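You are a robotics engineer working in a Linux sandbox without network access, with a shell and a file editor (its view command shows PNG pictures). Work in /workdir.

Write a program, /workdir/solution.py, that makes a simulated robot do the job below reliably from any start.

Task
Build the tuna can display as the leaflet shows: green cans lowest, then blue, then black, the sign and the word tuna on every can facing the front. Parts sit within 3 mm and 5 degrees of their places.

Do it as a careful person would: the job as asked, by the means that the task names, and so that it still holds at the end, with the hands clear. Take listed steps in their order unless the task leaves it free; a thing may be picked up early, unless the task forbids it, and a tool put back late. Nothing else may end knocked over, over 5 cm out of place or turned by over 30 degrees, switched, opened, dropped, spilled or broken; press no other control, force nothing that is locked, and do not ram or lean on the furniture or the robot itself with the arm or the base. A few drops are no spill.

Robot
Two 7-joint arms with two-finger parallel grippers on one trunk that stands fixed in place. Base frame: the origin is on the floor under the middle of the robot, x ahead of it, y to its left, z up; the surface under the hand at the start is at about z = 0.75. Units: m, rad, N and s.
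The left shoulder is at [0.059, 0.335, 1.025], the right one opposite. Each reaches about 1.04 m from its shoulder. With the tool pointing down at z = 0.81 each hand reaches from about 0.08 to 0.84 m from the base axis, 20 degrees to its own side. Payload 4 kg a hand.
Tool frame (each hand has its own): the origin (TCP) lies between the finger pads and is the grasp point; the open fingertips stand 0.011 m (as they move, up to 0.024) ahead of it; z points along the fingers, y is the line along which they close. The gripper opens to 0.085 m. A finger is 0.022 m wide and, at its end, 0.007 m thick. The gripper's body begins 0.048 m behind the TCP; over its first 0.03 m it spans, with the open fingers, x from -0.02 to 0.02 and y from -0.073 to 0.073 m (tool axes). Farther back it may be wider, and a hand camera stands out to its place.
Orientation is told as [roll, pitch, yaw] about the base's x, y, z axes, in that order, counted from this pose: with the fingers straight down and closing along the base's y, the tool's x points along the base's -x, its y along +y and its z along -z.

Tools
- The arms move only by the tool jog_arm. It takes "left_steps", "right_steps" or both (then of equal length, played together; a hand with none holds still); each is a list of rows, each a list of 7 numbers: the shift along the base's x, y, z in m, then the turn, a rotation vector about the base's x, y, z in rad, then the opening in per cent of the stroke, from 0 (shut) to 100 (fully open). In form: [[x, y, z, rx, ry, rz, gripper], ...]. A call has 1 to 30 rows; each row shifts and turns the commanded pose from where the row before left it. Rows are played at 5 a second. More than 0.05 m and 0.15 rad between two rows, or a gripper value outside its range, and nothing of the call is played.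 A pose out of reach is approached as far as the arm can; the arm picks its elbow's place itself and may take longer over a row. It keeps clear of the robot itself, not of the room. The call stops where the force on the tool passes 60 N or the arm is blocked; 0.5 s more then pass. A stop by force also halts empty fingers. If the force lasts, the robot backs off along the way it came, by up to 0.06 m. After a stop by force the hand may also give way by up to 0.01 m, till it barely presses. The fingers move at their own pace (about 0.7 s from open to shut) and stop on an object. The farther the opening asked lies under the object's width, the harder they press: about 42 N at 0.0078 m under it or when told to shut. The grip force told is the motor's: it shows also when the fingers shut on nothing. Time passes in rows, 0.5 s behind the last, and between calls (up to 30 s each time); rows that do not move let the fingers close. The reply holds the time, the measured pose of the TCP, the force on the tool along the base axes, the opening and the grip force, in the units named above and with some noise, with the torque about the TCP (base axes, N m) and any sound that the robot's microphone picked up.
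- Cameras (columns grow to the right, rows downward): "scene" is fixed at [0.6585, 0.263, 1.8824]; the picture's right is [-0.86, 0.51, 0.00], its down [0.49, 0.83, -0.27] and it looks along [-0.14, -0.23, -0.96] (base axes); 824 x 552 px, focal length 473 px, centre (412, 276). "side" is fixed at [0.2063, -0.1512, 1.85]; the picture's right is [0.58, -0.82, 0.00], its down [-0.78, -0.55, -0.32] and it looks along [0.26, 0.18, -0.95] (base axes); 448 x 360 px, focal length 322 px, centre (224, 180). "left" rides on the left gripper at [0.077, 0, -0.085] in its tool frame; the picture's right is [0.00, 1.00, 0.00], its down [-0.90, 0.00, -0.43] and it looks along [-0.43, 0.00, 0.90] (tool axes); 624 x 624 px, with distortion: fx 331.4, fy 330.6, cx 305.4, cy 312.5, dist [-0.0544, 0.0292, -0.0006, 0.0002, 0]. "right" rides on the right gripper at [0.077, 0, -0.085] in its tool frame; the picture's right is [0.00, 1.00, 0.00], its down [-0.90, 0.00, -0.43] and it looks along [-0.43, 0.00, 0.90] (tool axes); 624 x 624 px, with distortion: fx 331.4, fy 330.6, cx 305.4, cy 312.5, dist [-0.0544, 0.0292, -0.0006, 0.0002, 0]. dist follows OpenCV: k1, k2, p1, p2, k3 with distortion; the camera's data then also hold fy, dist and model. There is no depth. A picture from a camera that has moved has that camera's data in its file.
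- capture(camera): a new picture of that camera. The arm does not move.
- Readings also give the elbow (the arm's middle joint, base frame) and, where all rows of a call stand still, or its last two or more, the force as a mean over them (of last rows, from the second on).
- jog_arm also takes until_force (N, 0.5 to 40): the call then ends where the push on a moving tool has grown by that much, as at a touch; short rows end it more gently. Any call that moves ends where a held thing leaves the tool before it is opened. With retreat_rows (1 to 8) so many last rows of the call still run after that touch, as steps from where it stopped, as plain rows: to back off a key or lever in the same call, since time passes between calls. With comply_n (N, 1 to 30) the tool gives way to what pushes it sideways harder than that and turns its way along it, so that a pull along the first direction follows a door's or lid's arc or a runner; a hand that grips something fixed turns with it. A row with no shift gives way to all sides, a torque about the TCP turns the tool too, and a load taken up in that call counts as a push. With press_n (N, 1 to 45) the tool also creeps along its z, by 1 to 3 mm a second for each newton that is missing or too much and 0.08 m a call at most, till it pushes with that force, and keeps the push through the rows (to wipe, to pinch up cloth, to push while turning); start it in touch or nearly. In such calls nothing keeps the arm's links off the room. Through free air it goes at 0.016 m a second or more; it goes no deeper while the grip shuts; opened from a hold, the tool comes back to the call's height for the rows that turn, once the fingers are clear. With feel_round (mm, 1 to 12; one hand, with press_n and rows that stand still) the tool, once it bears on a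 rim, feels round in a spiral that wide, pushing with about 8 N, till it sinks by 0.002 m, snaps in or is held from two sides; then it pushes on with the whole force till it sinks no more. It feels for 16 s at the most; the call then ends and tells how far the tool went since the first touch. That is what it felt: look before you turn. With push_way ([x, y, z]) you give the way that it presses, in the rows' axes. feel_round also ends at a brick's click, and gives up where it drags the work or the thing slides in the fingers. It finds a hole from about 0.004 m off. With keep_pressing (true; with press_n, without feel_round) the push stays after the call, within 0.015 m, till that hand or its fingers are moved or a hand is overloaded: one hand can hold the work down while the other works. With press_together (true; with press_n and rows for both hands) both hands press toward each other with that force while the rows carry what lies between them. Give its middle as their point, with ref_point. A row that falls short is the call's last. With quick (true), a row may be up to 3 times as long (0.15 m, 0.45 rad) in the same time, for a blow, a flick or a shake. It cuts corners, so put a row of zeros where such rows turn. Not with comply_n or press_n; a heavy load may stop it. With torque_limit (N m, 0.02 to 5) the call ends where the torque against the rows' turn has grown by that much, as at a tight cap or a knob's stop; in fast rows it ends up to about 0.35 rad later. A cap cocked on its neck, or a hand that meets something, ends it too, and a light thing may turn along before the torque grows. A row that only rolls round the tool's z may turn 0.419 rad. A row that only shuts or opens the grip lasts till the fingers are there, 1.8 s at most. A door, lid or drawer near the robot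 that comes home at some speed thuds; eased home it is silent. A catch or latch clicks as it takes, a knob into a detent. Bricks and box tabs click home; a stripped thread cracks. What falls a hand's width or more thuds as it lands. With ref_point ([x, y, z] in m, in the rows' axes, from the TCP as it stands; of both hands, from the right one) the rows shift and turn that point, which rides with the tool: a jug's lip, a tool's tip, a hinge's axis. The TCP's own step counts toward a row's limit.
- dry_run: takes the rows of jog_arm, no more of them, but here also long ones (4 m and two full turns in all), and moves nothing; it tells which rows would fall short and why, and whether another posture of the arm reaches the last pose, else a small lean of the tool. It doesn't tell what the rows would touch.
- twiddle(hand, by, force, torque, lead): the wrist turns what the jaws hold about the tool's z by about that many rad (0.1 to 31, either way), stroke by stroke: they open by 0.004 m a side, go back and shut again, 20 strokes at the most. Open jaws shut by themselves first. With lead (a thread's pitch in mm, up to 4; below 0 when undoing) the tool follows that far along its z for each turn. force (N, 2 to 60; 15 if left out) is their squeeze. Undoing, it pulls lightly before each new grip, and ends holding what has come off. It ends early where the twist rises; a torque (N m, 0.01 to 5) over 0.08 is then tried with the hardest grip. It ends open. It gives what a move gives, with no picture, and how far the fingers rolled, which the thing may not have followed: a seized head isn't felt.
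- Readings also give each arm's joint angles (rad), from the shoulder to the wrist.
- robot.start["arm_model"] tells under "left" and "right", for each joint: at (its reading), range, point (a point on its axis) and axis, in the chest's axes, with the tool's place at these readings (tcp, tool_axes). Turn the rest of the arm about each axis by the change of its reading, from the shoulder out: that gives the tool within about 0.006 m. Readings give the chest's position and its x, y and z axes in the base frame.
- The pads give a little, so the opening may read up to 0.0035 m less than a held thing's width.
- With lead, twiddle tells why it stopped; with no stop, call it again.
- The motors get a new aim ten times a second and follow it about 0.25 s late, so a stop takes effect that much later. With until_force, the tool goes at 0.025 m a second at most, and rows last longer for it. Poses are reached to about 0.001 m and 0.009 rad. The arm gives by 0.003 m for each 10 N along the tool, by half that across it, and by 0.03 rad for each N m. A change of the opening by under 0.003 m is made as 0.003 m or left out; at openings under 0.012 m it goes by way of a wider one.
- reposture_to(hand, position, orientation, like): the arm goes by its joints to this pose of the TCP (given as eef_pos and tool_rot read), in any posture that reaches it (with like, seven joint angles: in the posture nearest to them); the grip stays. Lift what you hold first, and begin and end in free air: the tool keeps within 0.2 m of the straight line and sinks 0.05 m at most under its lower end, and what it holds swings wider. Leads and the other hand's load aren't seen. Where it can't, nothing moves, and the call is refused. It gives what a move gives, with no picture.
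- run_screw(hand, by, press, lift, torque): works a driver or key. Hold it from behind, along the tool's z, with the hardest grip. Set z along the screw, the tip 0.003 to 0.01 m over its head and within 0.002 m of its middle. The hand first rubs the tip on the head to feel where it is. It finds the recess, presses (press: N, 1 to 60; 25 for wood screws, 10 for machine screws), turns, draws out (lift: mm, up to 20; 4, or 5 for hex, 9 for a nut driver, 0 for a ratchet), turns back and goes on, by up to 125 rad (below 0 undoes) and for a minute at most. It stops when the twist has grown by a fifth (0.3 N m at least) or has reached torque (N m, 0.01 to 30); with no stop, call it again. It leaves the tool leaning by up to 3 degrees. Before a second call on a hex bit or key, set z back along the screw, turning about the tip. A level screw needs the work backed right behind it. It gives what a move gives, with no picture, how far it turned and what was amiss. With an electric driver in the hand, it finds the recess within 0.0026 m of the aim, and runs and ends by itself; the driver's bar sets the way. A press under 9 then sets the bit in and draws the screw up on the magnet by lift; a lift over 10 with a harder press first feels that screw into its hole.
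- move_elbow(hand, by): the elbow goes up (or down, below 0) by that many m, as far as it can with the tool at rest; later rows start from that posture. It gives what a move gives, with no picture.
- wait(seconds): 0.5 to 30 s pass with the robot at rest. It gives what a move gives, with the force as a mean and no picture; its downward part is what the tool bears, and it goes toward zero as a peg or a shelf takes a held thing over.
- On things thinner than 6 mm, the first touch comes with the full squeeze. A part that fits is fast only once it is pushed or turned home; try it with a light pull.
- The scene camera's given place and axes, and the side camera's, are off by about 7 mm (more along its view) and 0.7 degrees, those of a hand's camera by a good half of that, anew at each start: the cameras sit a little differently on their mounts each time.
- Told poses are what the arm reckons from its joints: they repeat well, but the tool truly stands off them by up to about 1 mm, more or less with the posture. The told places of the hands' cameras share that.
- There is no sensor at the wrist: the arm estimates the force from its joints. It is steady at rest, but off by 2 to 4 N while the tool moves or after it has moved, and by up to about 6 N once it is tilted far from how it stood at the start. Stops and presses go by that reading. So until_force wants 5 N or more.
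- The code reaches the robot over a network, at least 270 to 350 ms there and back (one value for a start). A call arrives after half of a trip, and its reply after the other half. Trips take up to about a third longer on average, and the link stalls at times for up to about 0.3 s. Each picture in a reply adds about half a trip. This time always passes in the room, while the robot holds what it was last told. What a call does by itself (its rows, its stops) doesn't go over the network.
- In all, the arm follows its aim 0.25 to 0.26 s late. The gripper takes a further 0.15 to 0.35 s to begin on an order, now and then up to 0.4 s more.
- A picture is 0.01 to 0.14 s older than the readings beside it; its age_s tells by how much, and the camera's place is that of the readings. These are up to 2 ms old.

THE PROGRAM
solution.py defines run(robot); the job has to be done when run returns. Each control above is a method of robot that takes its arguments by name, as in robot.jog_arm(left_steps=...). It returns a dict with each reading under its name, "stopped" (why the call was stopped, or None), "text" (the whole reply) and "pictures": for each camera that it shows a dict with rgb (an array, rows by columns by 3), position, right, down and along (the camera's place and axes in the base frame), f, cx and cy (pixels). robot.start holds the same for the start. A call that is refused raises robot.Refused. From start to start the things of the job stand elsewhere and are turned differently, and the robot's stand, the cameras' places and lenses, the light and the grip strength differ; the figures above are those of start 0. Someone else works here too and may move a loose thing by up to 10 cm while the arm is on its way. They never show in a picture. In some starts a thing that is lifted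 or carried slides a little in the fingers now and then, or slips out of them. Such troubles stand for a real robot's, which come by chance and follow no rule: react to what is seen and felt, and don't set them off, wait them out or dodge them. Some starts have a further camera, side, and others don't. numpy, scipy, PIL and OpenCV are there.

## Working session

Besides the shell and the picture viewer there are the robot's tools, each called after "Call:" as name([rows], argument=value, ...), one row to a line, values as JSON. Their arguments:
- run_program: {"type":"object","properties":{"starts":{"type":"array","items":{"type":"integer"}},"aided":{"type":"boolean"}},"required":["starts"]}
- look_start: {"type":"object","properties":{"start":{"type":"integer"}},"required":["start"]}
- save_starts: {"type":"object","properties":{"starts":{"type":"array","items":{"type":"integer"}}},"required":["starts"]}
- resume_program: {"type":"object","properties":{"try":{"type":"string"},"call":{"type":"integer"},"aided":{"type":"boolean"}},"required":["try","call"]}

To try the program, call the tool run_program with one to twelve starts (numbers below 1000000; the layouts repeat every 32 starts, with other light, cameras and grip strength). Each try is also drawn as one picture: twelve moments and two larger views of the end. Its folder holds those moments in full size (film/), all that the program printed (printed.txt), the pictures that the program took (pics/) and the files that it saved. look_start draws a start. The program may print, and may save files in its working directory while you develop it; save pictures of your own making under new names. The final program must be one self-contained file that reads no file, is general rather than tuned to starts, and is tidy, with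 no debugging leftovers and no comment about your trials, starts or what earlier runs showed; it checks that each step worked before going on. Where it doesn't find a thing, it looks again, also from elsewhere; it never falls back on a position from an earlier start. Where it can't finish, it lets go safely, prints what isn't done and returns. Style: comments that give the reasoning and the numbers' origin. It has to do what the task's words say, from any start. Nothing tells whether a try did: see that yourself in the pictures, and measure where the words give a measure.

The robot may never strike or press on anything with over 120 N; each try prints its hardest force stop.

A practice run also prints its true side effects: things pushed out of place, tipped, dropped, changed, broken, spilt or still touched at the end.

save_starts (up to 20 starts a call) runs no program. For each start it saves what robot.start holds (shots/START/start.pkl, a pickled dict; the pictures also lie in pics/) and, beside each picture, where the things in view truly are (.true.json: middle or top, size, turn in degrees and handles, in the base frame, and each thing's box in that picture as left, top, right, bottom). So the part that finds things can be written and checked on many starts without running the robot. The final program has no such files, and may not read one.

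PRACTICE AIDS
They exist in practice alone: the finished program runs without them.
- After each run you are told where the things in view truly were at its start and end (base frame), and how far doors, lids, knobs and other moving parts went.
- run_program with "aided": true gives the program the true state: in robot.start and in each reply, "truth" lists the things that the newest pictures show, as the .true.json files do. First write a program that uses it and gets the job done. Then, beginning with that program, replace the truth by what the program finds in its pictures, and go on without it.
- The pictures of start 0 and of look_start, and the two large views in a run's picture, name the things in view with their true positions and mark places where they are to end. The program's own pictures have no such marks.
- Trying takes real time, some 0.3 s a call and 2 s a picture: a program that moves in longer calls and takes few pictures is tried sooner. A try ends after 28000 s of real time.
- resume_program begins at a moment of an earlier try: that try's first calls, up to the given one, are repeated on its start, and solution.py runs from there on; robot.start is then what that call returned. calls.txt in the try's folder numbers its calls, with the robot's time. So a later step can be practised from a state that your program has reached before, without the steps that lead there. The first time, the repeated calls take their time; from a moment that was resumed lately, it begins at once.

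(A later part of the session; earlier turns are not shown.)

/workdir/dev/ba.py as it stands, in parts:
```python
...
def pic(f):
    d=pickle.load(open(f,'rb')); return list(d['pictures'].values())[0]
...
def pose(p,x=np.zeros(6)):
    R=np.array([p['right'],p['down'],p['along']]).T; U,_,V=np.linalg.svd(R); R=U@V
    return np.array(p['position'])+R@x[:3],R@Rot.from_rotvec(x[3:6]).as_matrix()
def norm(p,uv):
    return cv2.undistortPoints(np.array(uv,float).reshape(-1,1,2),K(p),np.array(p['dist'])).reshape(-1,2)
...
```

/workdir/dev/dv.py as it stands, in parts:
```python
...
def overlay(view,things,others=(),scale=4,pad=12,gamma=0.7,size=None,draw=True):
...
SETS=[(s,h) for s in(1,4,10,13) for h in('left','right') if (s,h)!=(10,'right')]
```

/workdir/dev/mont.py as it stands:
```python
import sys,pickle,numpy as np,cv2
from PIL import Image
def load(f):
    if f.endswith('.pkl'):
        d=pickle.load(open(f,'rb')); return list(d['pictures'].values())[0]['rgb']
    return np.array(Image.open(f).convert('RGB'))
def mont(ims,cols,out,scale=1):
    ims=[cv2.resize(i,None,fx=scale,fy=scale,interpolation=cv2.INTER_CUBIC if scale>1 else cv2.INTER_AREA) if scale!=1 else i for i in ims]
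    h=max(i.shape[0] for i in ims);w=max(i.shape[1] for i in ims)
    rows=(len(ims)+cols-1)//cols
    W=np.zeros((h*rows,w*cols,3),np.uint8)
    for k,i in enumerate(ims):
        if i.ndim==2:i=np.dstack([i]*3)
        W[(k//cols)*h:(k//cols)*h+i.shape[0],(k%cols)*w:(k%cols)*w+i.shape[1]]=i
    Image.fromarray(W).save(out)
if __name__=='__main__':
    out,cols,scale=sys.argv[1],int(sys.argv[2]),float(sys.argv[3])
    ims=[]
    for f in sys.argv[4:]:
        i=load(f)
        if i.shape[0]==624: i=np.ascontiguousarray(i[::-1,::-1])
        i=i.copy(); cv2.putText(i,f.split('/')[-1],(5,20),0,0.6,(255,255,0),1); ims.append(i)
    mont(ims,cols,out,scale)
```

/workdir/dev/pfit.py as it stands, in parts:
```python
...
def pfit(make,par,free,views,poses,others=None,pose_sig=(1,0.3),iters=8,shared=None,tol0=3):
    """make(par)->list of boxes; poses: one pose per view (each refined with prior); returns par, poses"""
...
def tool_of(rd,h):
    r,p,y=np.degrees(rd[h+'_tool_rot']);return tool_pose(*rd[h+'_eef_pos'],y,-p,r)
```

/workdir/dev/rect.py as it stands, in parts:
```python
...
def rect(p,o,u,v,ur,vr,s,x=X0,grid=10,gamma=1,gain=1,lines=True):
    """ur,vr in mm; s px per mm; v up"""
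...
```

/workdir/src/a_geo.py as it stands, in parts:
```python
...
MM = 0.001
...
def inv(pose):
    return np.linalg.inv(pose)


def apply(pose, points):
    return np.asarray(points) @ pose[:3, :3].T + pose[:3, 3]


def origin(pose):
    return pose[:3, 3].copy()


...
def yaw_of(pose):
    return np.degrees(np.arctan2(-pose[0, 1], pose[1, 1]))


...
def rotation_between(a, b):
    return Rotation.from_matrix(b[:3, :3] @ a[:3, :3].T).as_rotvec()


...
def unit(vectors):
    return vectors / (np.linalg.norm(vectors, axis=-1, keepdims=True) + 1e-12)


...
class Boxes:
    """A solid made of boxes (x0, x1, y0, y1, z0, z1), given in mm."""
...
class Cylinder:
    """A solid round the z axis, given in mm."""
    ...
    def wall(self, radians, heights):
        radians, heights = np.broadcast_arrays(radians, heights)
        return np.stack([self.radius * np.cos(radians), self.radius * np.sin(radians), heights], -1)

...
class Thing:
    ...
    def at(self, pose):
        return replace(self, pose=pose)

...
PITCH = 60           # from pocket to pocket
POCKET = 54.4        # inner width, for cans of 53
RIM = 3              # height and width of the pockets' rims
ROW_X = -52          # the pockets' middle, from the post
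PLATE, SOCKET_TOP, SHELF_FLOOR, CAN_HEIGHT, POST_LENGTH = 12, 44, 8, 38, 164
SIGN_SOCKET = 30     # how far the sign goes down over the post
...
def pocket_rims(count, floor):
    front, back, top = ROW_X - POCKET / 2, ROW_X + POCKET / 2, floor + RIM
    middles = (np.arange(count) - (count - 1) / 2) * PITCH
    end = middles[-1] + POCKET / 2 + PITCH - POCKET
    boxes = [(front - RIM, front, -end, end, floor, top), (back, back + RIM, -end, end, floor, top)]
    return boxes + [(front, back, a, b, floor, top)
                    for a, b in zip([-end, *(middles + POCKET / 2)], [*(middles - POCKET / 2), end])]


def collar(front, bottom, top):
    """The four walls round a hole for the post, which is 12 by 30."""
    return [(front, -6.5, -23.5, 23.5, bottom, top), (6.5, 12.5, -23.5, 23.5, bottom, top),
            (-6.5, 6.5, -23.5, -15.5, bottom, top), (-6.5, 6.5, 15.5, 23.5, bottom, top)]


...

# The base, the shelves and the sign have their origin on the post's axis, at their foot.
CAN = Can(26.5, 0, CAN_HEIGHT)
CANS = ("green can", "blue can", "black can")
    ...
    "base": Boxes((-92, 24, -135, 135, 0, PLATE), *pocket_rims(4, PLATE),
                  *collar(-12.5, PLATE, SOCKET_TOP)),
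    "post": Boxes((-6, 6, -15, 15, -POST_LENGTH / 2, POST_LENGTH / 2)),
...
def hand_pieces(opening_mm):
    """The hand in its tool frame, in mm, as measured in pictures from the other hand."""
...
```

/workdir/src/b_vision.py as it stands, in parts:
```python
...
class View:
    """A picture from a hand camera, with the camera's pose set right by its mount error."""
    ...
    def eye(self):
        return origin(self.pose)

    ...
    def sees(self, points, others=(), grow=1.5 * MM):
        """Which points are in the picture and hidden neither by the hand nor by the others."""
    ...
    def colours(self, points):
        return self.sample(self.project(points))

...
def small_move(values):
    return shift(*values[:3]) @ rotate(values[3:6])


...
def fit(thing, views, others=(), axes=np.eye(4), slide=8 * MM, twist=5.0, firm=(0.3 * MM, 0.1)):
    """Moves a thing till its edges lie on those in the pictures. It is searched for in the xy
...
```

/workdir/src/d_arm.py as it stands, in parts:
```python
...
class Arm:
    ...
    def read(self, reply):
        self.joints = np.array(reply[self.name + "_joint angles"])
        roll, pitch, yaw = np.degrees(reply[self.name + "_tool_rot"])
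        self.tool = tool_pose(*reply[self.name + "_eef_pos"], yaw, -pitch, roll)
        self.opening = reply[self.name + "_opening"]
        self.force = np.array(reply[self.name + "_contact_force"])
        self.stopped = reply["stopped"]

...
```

```bash
cd /workdir/dev && cat ba.py | head -40; python3 - <<'E'
import pickle
d=pickle.load(open('../runs/002_start0/base1.pkl','rb'));print(d.keys(), d['pictures'].keys())
d=pickle.load(open('../runs/002_start0/lshelf.pkl','rb'));print(d.keys(), d['pictures'].keys())
E
python3 mont.py m.png 7 0.42 ../runs/002_start0/*.pkl ../runs/003_start0/r*.pkl
```

```text
import numpy as np, cv2, pickle, glob, sys
from scipy.spatial.transform import Rotation as Rot
from scipy.optimize import least_squares
def pic(f):
    d=pickle.load(open(f,'rb')); return list(d['pictures'].values())[0]
def K(p): return np.array([[p['f'],0,p['cx']],[0,p.get('fy',p['f']),p['cy']],[0,0,1.]])
def pose(p,x=np.zeros(6)):
    R=np.array([p['right'],p['down'],p['along']]).T; U,_,V=np.linalg.svd(R); R=U@V
    return np.array(p['position'])+R@x[:3],R@Rot.from_rotvec(x[3:6]).as_matrix()
def norm(p,uv):
    return cv2.undistortPoints(np.array(uv,float).reshape(-1,1,2),K(p),np.array(p['dist'])).reshape(-1,2)
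def rays(p,uv,x):
    c,R=pose(p,x); n=norm(p,uv); d=np.c_[n,np.ones(len(n))]@R.T
    return c,d/np.linalg.norm(d,axis=1)[:,None]
def proj(p,P,x):
    c,R=pose(p,x); Q=(np.array(P).reshape(-1,3)-c)@R
    return cv2.projectPoints(Q,np.zeros(3),np.zeros(3),K(p),np.array(p['dist']))[0].reshape(-1,2)
def tri(obs,x):
    A=np.zeros((3,3));b=np.zeros(3)
    for p,uv in obs:
        c,d=rays(p,[uv],x);M=np.eye(3)-np.outer(d[0],d[0]);A+=M;b+=M@c
    return np.linalg.solve(A,b)
def onz(p,uv,z,x):
    c,d=rays(p,uv,x); return c+d*((z-c[2])/d[:,2])[:,None]
def calib(ps,extra=False):
    sift=cv2.SIFT_create(contrastThreshold=0.02,enable_precise_upscale=True)
    mask=np.full((624,624),255,np.uint8); mask[360:,:215]=0; mask[360:,400:]=0; mask[510:]=0
    F=[]
    for p in ps:
        k,d=sift.detectAndCompute(cv2.cvtColor(p['rgb'],cv2.COLOR_RGB2GRAY),mask); F.append((norm(p,[a.pt for a in k]),d))
    M=[]
    def epi(i,j,a,b,x):
        ci,Ri=pose(ps[i],x);cj,Rj=pose(ps[j],x)
        if len(x)>6: a=a*(1+x[6])+x[7:9];b=b*(1+x[6])+x[7:9]
        da=np.c_[a,np.ones(len(a))]@Ri.T;db=np.c_[b,np.ones(len(b))]@Rj.T;t=cj-ci
        na=np.cross(t,da);nb=np.cross(t,db)
        return 331*(na*db).sum(1)/np.sqrt(((na@Rj)[:,:2]**2).sum(1)+((nb@Ri)[:,:2]**2).sum(1))
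    for i in range(len(ps)):
        for j in range(i):
            m=[a for a,b in cv2.BFMatcher().knnMatch(F[i][1],F[j][1],k=2) if a.distance<0.7*b.distance]
dict_keys(['stopped', 'text', 'taken', 'truth', 'pictures']) dict_keys(['right'])
dict_keys(['stopped', 'text', 'taken', 'truth', 'pictures']) dict_keys(['left'])
```

View /workdir/dev/m.png

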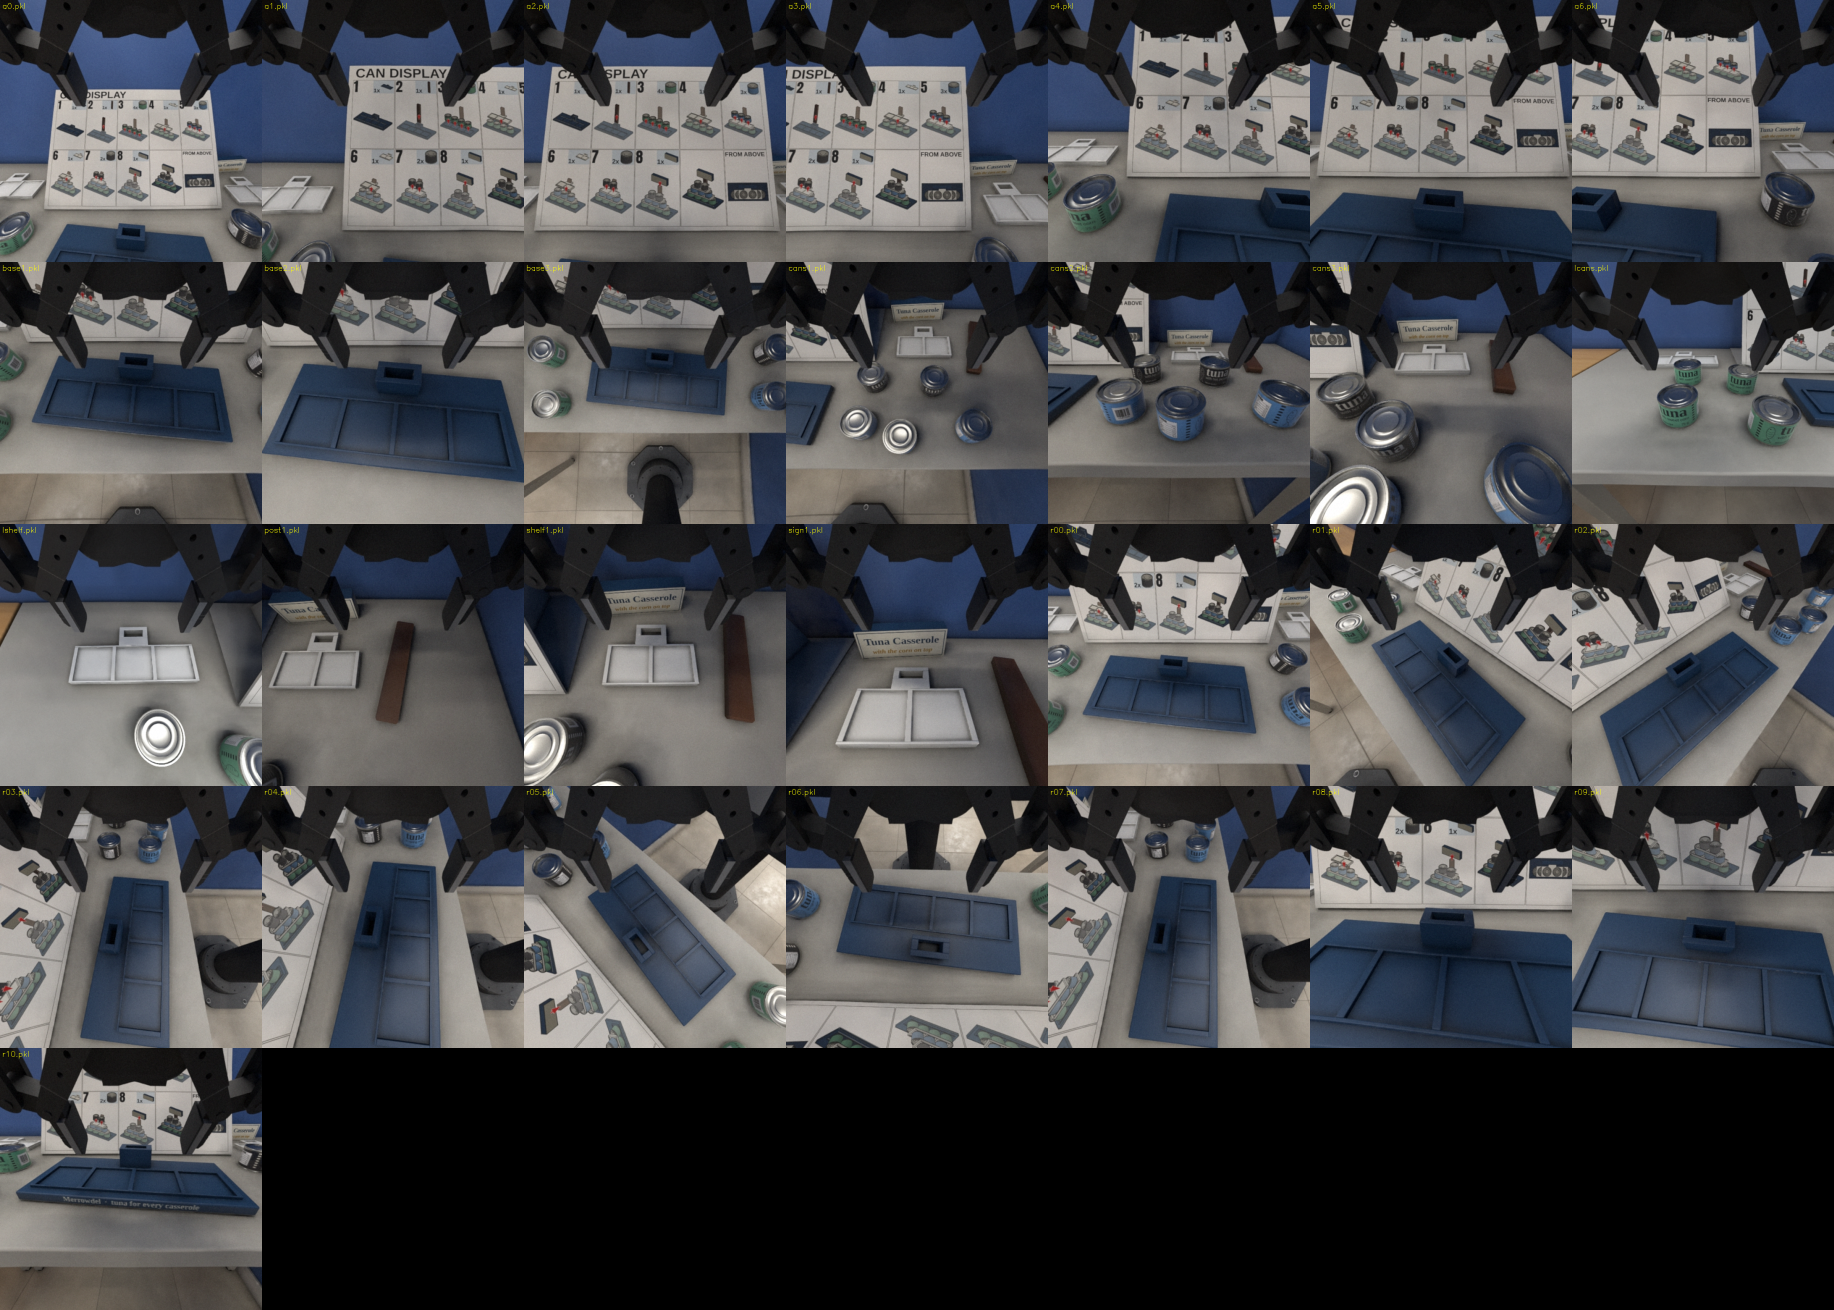

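```bash
cd /workdir/dev && cat > t.py <<'E'
from pfit import *
import rect
from ba import pic
L=pickle.load(open('../runs/005_start0/log.pkl','rb'))
V,T,err,sc,sheet=load(0,'left','005')
errR=small_move(rect.X0)
VR=lambda f:View(pic('../runs/'+f+'.pkl'),0.085,errR)
def mk(p,n=2):
    mid=(np.arange(n)-(n-1)/2)*p['pitch'];f=p['row']-p['px']/2;b=p['row']+p['px']/2;e=mid[-1]+p['py']/2+p['wy'];t=p['floor']+p['rim'];fl=p['floor']
    B=[(f-p['wx'],b+p['wx'],-e,e,0,fl),(f-p['wx'],f,-e,e,fl,t),(b,b+p['wx'],-e,e,fl,t)]
    B+=[(f,b,a,c,fl,t) for a,c in zip([-e,*(mid+p['py']/2)],[*(mid-p['py']/2),e])]
    hx,hy,ty,c=p['hx'],p['hy'],p['ty'],p['col']
    return B+[(b+p['wx'],-hx,-ty,ty,0,c),(hx,p['tx'],-ty,ty,0,c),(-hx,hx,-ty,-hy,0,c),(-hx,hx,hy,ty,0,c)]
par=dict(pitch=60,row=-52,px=54.4,py=54.4,wx=2.8,wy=5.6,floor=6,rim=3,hx=6.6,hy=15.6,tx=12.6,ty=23.6,col=11)
S=[t for t in T if t.kind=='short shelf'][0];S.shape=Boxes(*mk(par))
views=[VR('002_start0/'+n) for n in('post1','shelf1','sign1')]+[View(L[19]['pic'],L[19]['opening'],errR)]
S1,q=fit(S,views);print(q,origin(S1.pose)*1000,origin(S.pose)*1000,yaw_of(S1.pose))
poses=[S1.pose]*4
v=View(L[21]['pic'],L[21]['opening'],errR);g=inv(tool_of(L[20]['read'],'right'))@S1.pose
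for i in (20,21,22,23,24,25,26,27,28):
    v=View(L[i]['pic'],L[i]['opening'],errR if i<22 else err);t=tool_of(L[i]['read'],'right')
    oth=[p.at(t@p.pose) for p in hand_pieces(46)]
    s,q=fit(S.at(t@g),[v],oth,axes=v.pose,slide=0.004,twist=3,firm=(0.002,1.5));print(i,q,origin(inv(t@g)@s.pose)*1000,np.degrees(rotation_between(np.eye(4),inv(t@g)@s.pose)))
    views.append(v);poses.append(s.pose)
oth=[[]]*4+[[p.at(tool_of(L[i]['read'],'right')@p.pose) for p in hand_pieces(46)] for i in range(20,29)]
for i in (29,30,31,32):
    v=View(L[i]['pic'],L[i]['opening'],errR);s,q=fit(S1,[v]);views.append(v);poses.append(s.pose);oth.append([]);print(q,origin(s.pose)*1000)
par,poses=pfit(mk,par,[k for k in par if k!='pitch'],views,poses,oth,pose_sig=(2,1),tol0=1.5)
S.shape=Boxes(*mk(par))
mont([overlay(views[i],[S.at(poses[i])],oth[i],size=850) for i in (2,4,10,11,14,13)],2,'m.png')
E
python3 t.py
```

```text
0.7949177 [ 763.54 -309.98  750.12] [ 764. -310.  750.] 0.27221312660830804
20 0.69176227 [-0.36 -0.7  -0.14] [-0.01  1.05 -0.18]
21 0.67273664 [-0.48 -0.81 -0.17] [ 0.08  1.14 -0.15]
22 0.74310887 [-0.26 -2.21  0.15] [ 0.4   0.26 -0.29]
23 0.77492946 [ 0.   -2.46  0.57] [-0.02 -0.02 -0.26]
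24 0.7520984 [ 0.11 -2.06  0.12] [-0.16 -0.07 -0.26]
25 0.5151637 [-0.3  -0.77 -0.39] [-0.18  0.08  0.07]
26 0.77587193 [-1.05  0.95  0.29] [-0.    0.64  0.2 ]
27 0.8470742 [-1.46 -1.91 -0.01] [-0.14  0.01 -0.22]
28 0.844201 [-1.39 -1.82  0.27] [-0.19  0.11 -0.29]
0.74311024 [ 762.34 -309.14  750.06]
0.6162283 [ 762.35 -309.22  750.19]
0.66351676 [ 771.6  -312.62  750.16]
0.84764546 [ 771.61 -307.97  750.33]
row=-52.10(0.08) px=54.64(0.08) py=54.80(0.06) wx=2.05(0.03) wy=5.35(0.05) floor=6.84(1.41) rim=3.84(1.41) hx=6.55(0.05) hy=15.62(0.08) tx=12.94(0.07) ty=23.04(0.05) col=10.47(0.10) [0.85 0.9  0.92 0.91 0.82 0.8  0.77 0.78 0.78 0.81 0.65 0.84 0.92 0.84 0.82 0.57 0.81]
```

View /workdir/dev/m.png

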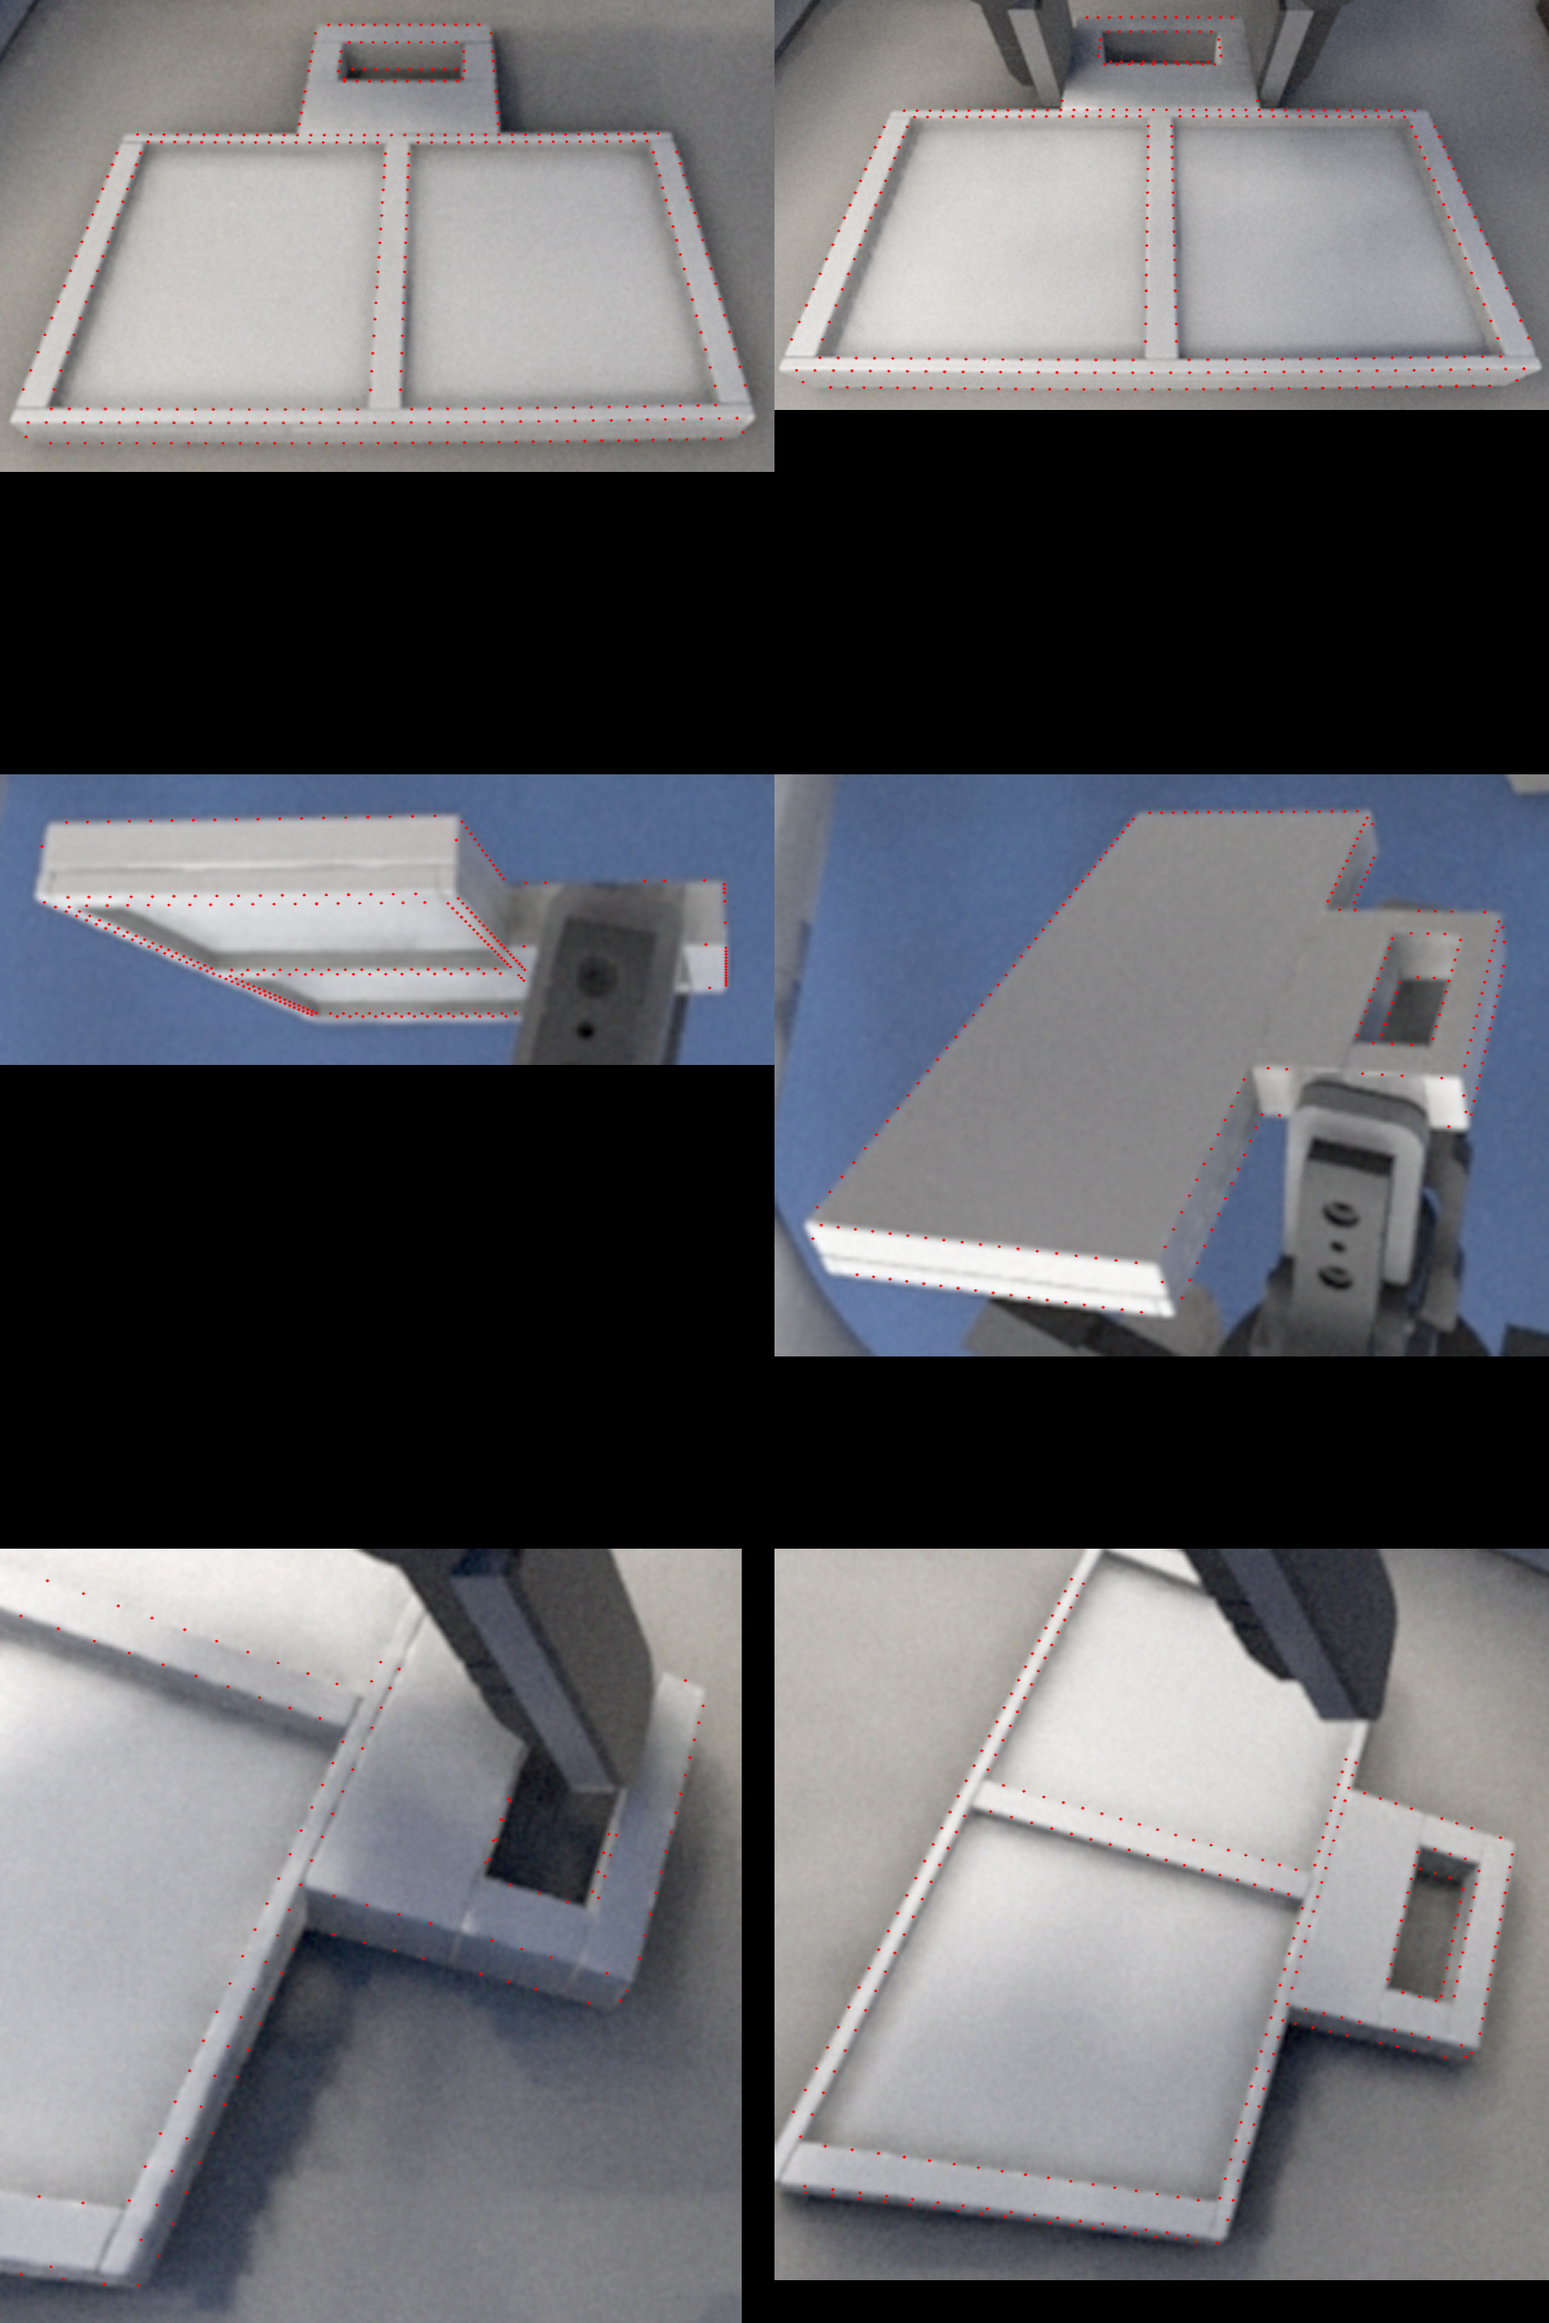

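```bash
cd /workdir/dev && cat > t.py <<'E'
from pfit import *
import rect
from ba import pic
L=pickle.load(open('../runs/005_start0/log.pkl','rb'))
V,T,err,sc,sheet=load(0,'left','005')
errR=small_move(rect.X0)
VR=lambda f:View(pic('../runs/'+f+'.pkl'),0.085,errR)
def mk(p,n=4):
    mid=(np.arange(n)-(n-1)/2)*p['pitch'];f=p['row']-p['px']/2;b=p['row']+p['px']/2;e=mid[-1]+p['py']/2+p['wy'];t=p['top'];fl=p['floor']
    B=[(p['x0'],p['x1'],-p['Y'],p['Y'],0,fl),(f-p['wx'],f,-e,e,fl,t),(b,b+p['wx'],-e,e,fl,t)]
    B+=[(f,b,a,c,fl,t) for a,c in zip([-e,*(mid+p['py']/2)],[*(mid-p['py']/2),e])]
    hx,hy,ty,c=p['hx'],p['hy'],p['ty'],p['col']
    return B+[(-p['tx'],-hx,-ty,ty,fl,c),(hx,p['tx'],-ty,ty,fl,c),(-hx,hx,-ty,-hy,fl,c),(-hx,hx,hy,ty,fl,c)]
par=dict(pitch=60,row=-52,px=54.6,py=54.6,wx=2,wy=5.4,floor=12,top=16,hx=6.5,hy=15.5,tx=12.6,ty=23.2,col=44,x0=-92,x1=24,Y=135)
S=[t for t in T if t.kind=='base'][0];S.shape=Boxes(*mk(par))
views=[VR('002_start0/'+n) for n in('base1','base2','base3','a5')]+[VR('003_start0/r%02d'%i) for i in range(11)]+V[:7]
S1,q=fit(S,views);print(q,origin(S1.pose)*1000,origin(S.pose)*1000,yaw_of(S1.pose))
par,poses=pfit(mk,par,[k for k in par if k!='pitch'],views,[S1.pose]*len(views),None,pose_sig=(0.5,0.1),tol0=1.5,shared=[1e4,1e4,1e9,1e8,1e8,1e4])
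print(np.array([origin(p) for p in poses])*1000)
S.shape=Boxes(*mk(par))
ims=[overlay(views[i],[S.at(poses[i])],size=900,gamma=0.5) for i in (1,13)]
# sign
def mk(p):
    hx,hy,X,Y,d=p['hx'],p['hy'],p['X'],p['Y'],p['d']
    return [(-X,X,-Y,Y,d,p['H']),(-X,-hx,-Y,Y,0,d),(hx,X,-Y,Y,0,d),(-hx,hx,-Y,-hy,0,d),(-hx,hx,hy,Y,0,d)]
par=dict(hx=6.6,hy=15.6,X=12,Y=65,H=50,d=20)
S=[t for t in T if t.kind=='sign'][0];S.shape=Boxes(*mk(par))
g=inv(tool_of(L[31]['read'],'right'))@S.pose;views=[];poses=[];oth=[]
for i in (33,34,35,36):
    v=V[i-7] if 0 else View(L[i]['pic'],L[i]['opening'],err);t=tool_of(L[i]['read'],'right');o=[p.at(t@p.pose) for p in hand_pieces(24)]
    s,q=fit(S.at(t@g),[v],o,axes=v.pose,slide=0.006,twist=3,firm=(0.002,1.5));print(i,q,origin(inv(t@g)@s.pose)*1000,np.degrees(rotation_between(np.eye(4),inv(t@g)@s.pose)))
    views.append(v);poses.append(s.pose);oth.append(o)
par,poses=pfit(mk,par,['hx','hy','X','H'],views,poses,oth,pose_sig=(2,1),tol0=1.5)
S.shape=Boxes(*mk(par))
ims+=[overlay(views[i],[S.at(poses[i])],size=900,gamma=0.4,draw=i==2) for i in (2,3)]
mont(ims,2,'m.png')
E
python3 t.py
```

```text
0.76604605 [591.66  14.   750.09] [591.81  14.45 750.  ] -5.556950390958351
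row=-52.92(0.05) px=55.11(0.03) py=55.23(0.04) wx=1.69(0.02) wy=4.96(0.06) floor=12.25(0.10) top=16.92(0.09) hx=5.81(0.07) hy=15.63(0.07) tx=13.01(0.04) ty=23.83(0.04) col=43.01(0.11) x0=-92.72(0.06) x1=22.95(0.06) Y=134.85(0.05) [0.81 0.83 0.71 0.7  0.79 0.81 0.76 0.74 0.79 0.74 0.75 0.75 0.7  0.8  0.71 0.78 0.76 0.81 0.55 0.67 0.76 0.7 ]
[[592.7   14.36 750.07]
 [592.59  14.47 750.12]
 [592.17  14.33 750.26]
 [592.49  14.27 750.13]
 [592.49  14.37 749.94]
 [592.73  14.66 750.16]
 [592.71  14.09 749.83]
 [592.25  13.85 750.04]
 [592.41  14.21 749.97]
 [592.38  14.15 750.15]
 [591.95  14.27 750.03]
 [592.33  14.14 750.  ]
 [592.99  14.56 750.4 ]
 [592.45  14.4  750.01]
 [592.33  14.52 750.19]
 [591.79  13.48 750.45]
 [591.95  13.76 750.5 ]
 [591.92  13.93 750.49]
 [592.54  14.02 749.11]
 [591.93  13.57 750.7 ]
 [591.91  13.75 750.27]
 [591.52  13.47 750.52]]
33 0.38462347 [-0.06  1.88  1.74] [ 0.14 -0.35  0.04]
34 0.413266 [-0.06  1.71  1.9 ] [ 0.22  0.39 -0.04]
35 0.31352964 [4.74 2.15 3.62] [ 1.67 -0.72 -1.28]
36 0.38421056 [2.25 1.53 2.63] [ 0.08 -0.56 -0.08]
hx=7.28(0.17) hy=15.39(0.24) X=12.29(0.16) H=49.70(0.38) [0.33 0.38 0.32 0.34]
```

View /workdir/dev/m.png

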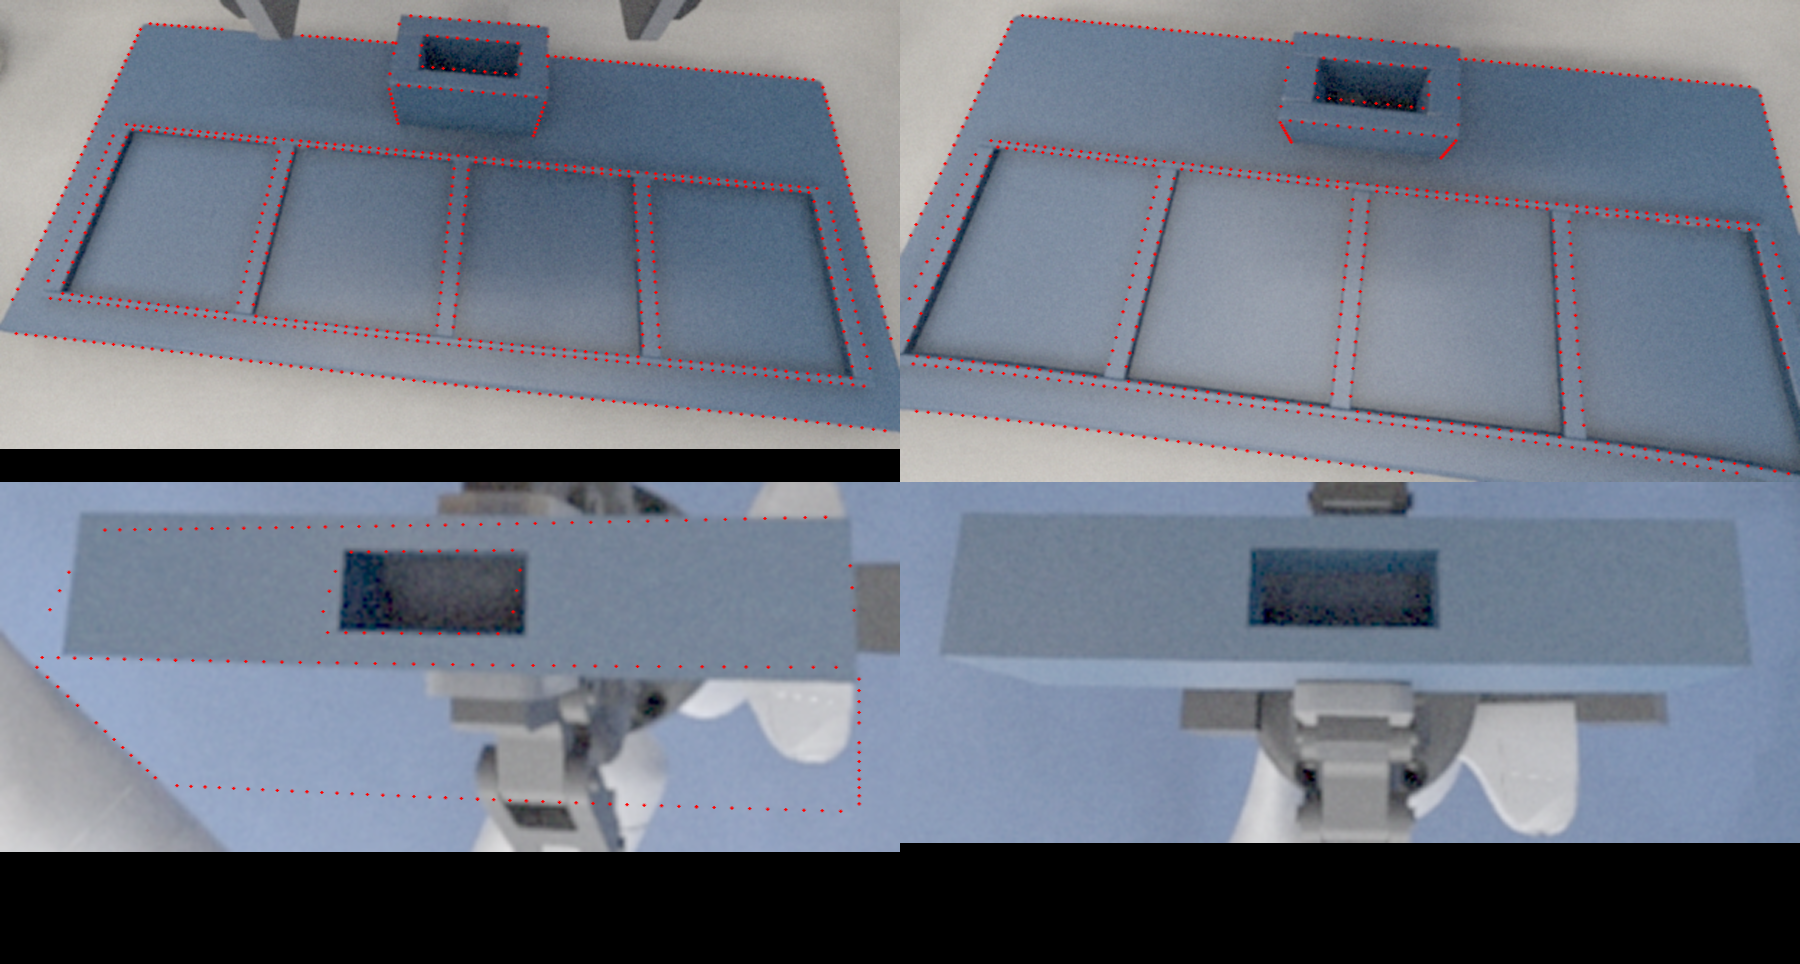

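```bash
cd /workdir && python3 - <<'E'
s=open('src/a_geo.py').read()
s=s.replace('''POCKET = 54.4        # inner width, for cans of 53
RIM = 3              # height and width of the pockets' rims
''','''POCKET = 54.6        # inner width, for cans of 53
RIM = 4              # height of the pockets' rims
''').replace("= 12, 44, 8, 38, 164","= 12, 44, 7, 38, 164")
s=s.replace("boxes = [(front - RIM, front, -end, end, floor, top), (back, back + RIM, -end, end, floor, top)]","boxes = [(front - 2, front, -end, end, floor, top), (back, back + 2, -end, end, floor, top)]")
a=s.index("def collar(");b=s.index("# The base, the shelves and the sign have")
s=s[:a]+'''def collar(front, side, bottom, top):
    """The four walls round a hole that leaves the post, 12 by 30, a play of 0.6 all round."""
    return [(front, -6.6, -side, side, bottom, top), (6.6, 12.8, -side, side, bottom, top),
            (-6.6, 6.6, -side, -15.6, bottom, top), (-6.6, 6.6, 15.6, side, bottom, top)]


def shelf(count):
    rims = pocket_rims(count, SHELF_FLOOR)
    front, back, end = rims[0][0], rims[1][1], rims[0][3]
    return Boxes((front, back, -end, end, 0, SHELF_FLOOR), *rims,
                 *collar(back, 23, 0, SHELF_FLOOR + RIM))


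'''+s[b:]
s=s.replace("*collar(-12.5, PLATE, SOCKET_TOP)","*collar(-12.8, 23.6, PLATE, SOCKET_TOP)")
open('src/a_geo.py','w').write(s)
E
cd dev && cat > t.py <<'E'
from dv import *
import json,glob
print([ (t['yaw'],t['size'][0]) for s in range(16) for t in json.load(open(f'../shots/{s}/pics/000_scene.true.json'))['things'] if t['name']=='leaflet'])
rows={k:[] for k in CANS}
D={}
for s,h in SETS:
    D[s,h]=V,T,err,sc,sheet=load(s,h)
    for t in T:
        if t.kind not in CANS or (t.pose[1,3]>sheet[1,3])!=(h=='left'): continue
        oth=[o for o in T if o is not t]
        f,q=fit(t,V,oth,twist=0)
        az=np.radians(np.arange(0,360,0.6));z=np.arange(37,1,-0.3)*MM
        P=apply(f.pose,Cylinder(25.7,0,38).wall(az[None],z[:,None]));N=unit((P-origin(f.pose))*[1,1,0])
        acc=0;W=1e-9
        for v in V:
            d=v.eye-P;r=np.linalg.norm(d,axis=2);c=(d*N).sum(2)/r
            w=(np.maximum(c-0.2,0)/r)**4*v.sees(P,oth);acc=acc+v.colours(P)*w[...,None];W=W+w
        rows[t.kind].append(np.clip(1.4*acc/W[...,None],0,255).astype(np.uint8))
pickle.dump({k:(v[2],v[3]) for k,v in D.items()},open('cal.pkl','wb'))
n=9
Z=np.zeros_like(rows[CANS[0]][0])
mont([ (rows[k][(i*16//9 if k==CANS[0] else i)] if i<len(rows[k]) else Z) for i in range(n) for k in CANS],3,'m.png')
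E
python3 t.py
```

```text
[(-90.0, 0.42), (-90.0, 0.42), (-90.0, 0.42), (-90.0, 0.42), (-90.0, 0.42), (-90.0, 0.42), (-90.0, 0.42), (-90.0, 0.42), (-90.0, 0.42), (-90.0, 0.42), (-90.0, 0.42), (-90.0, 0.42)]
```

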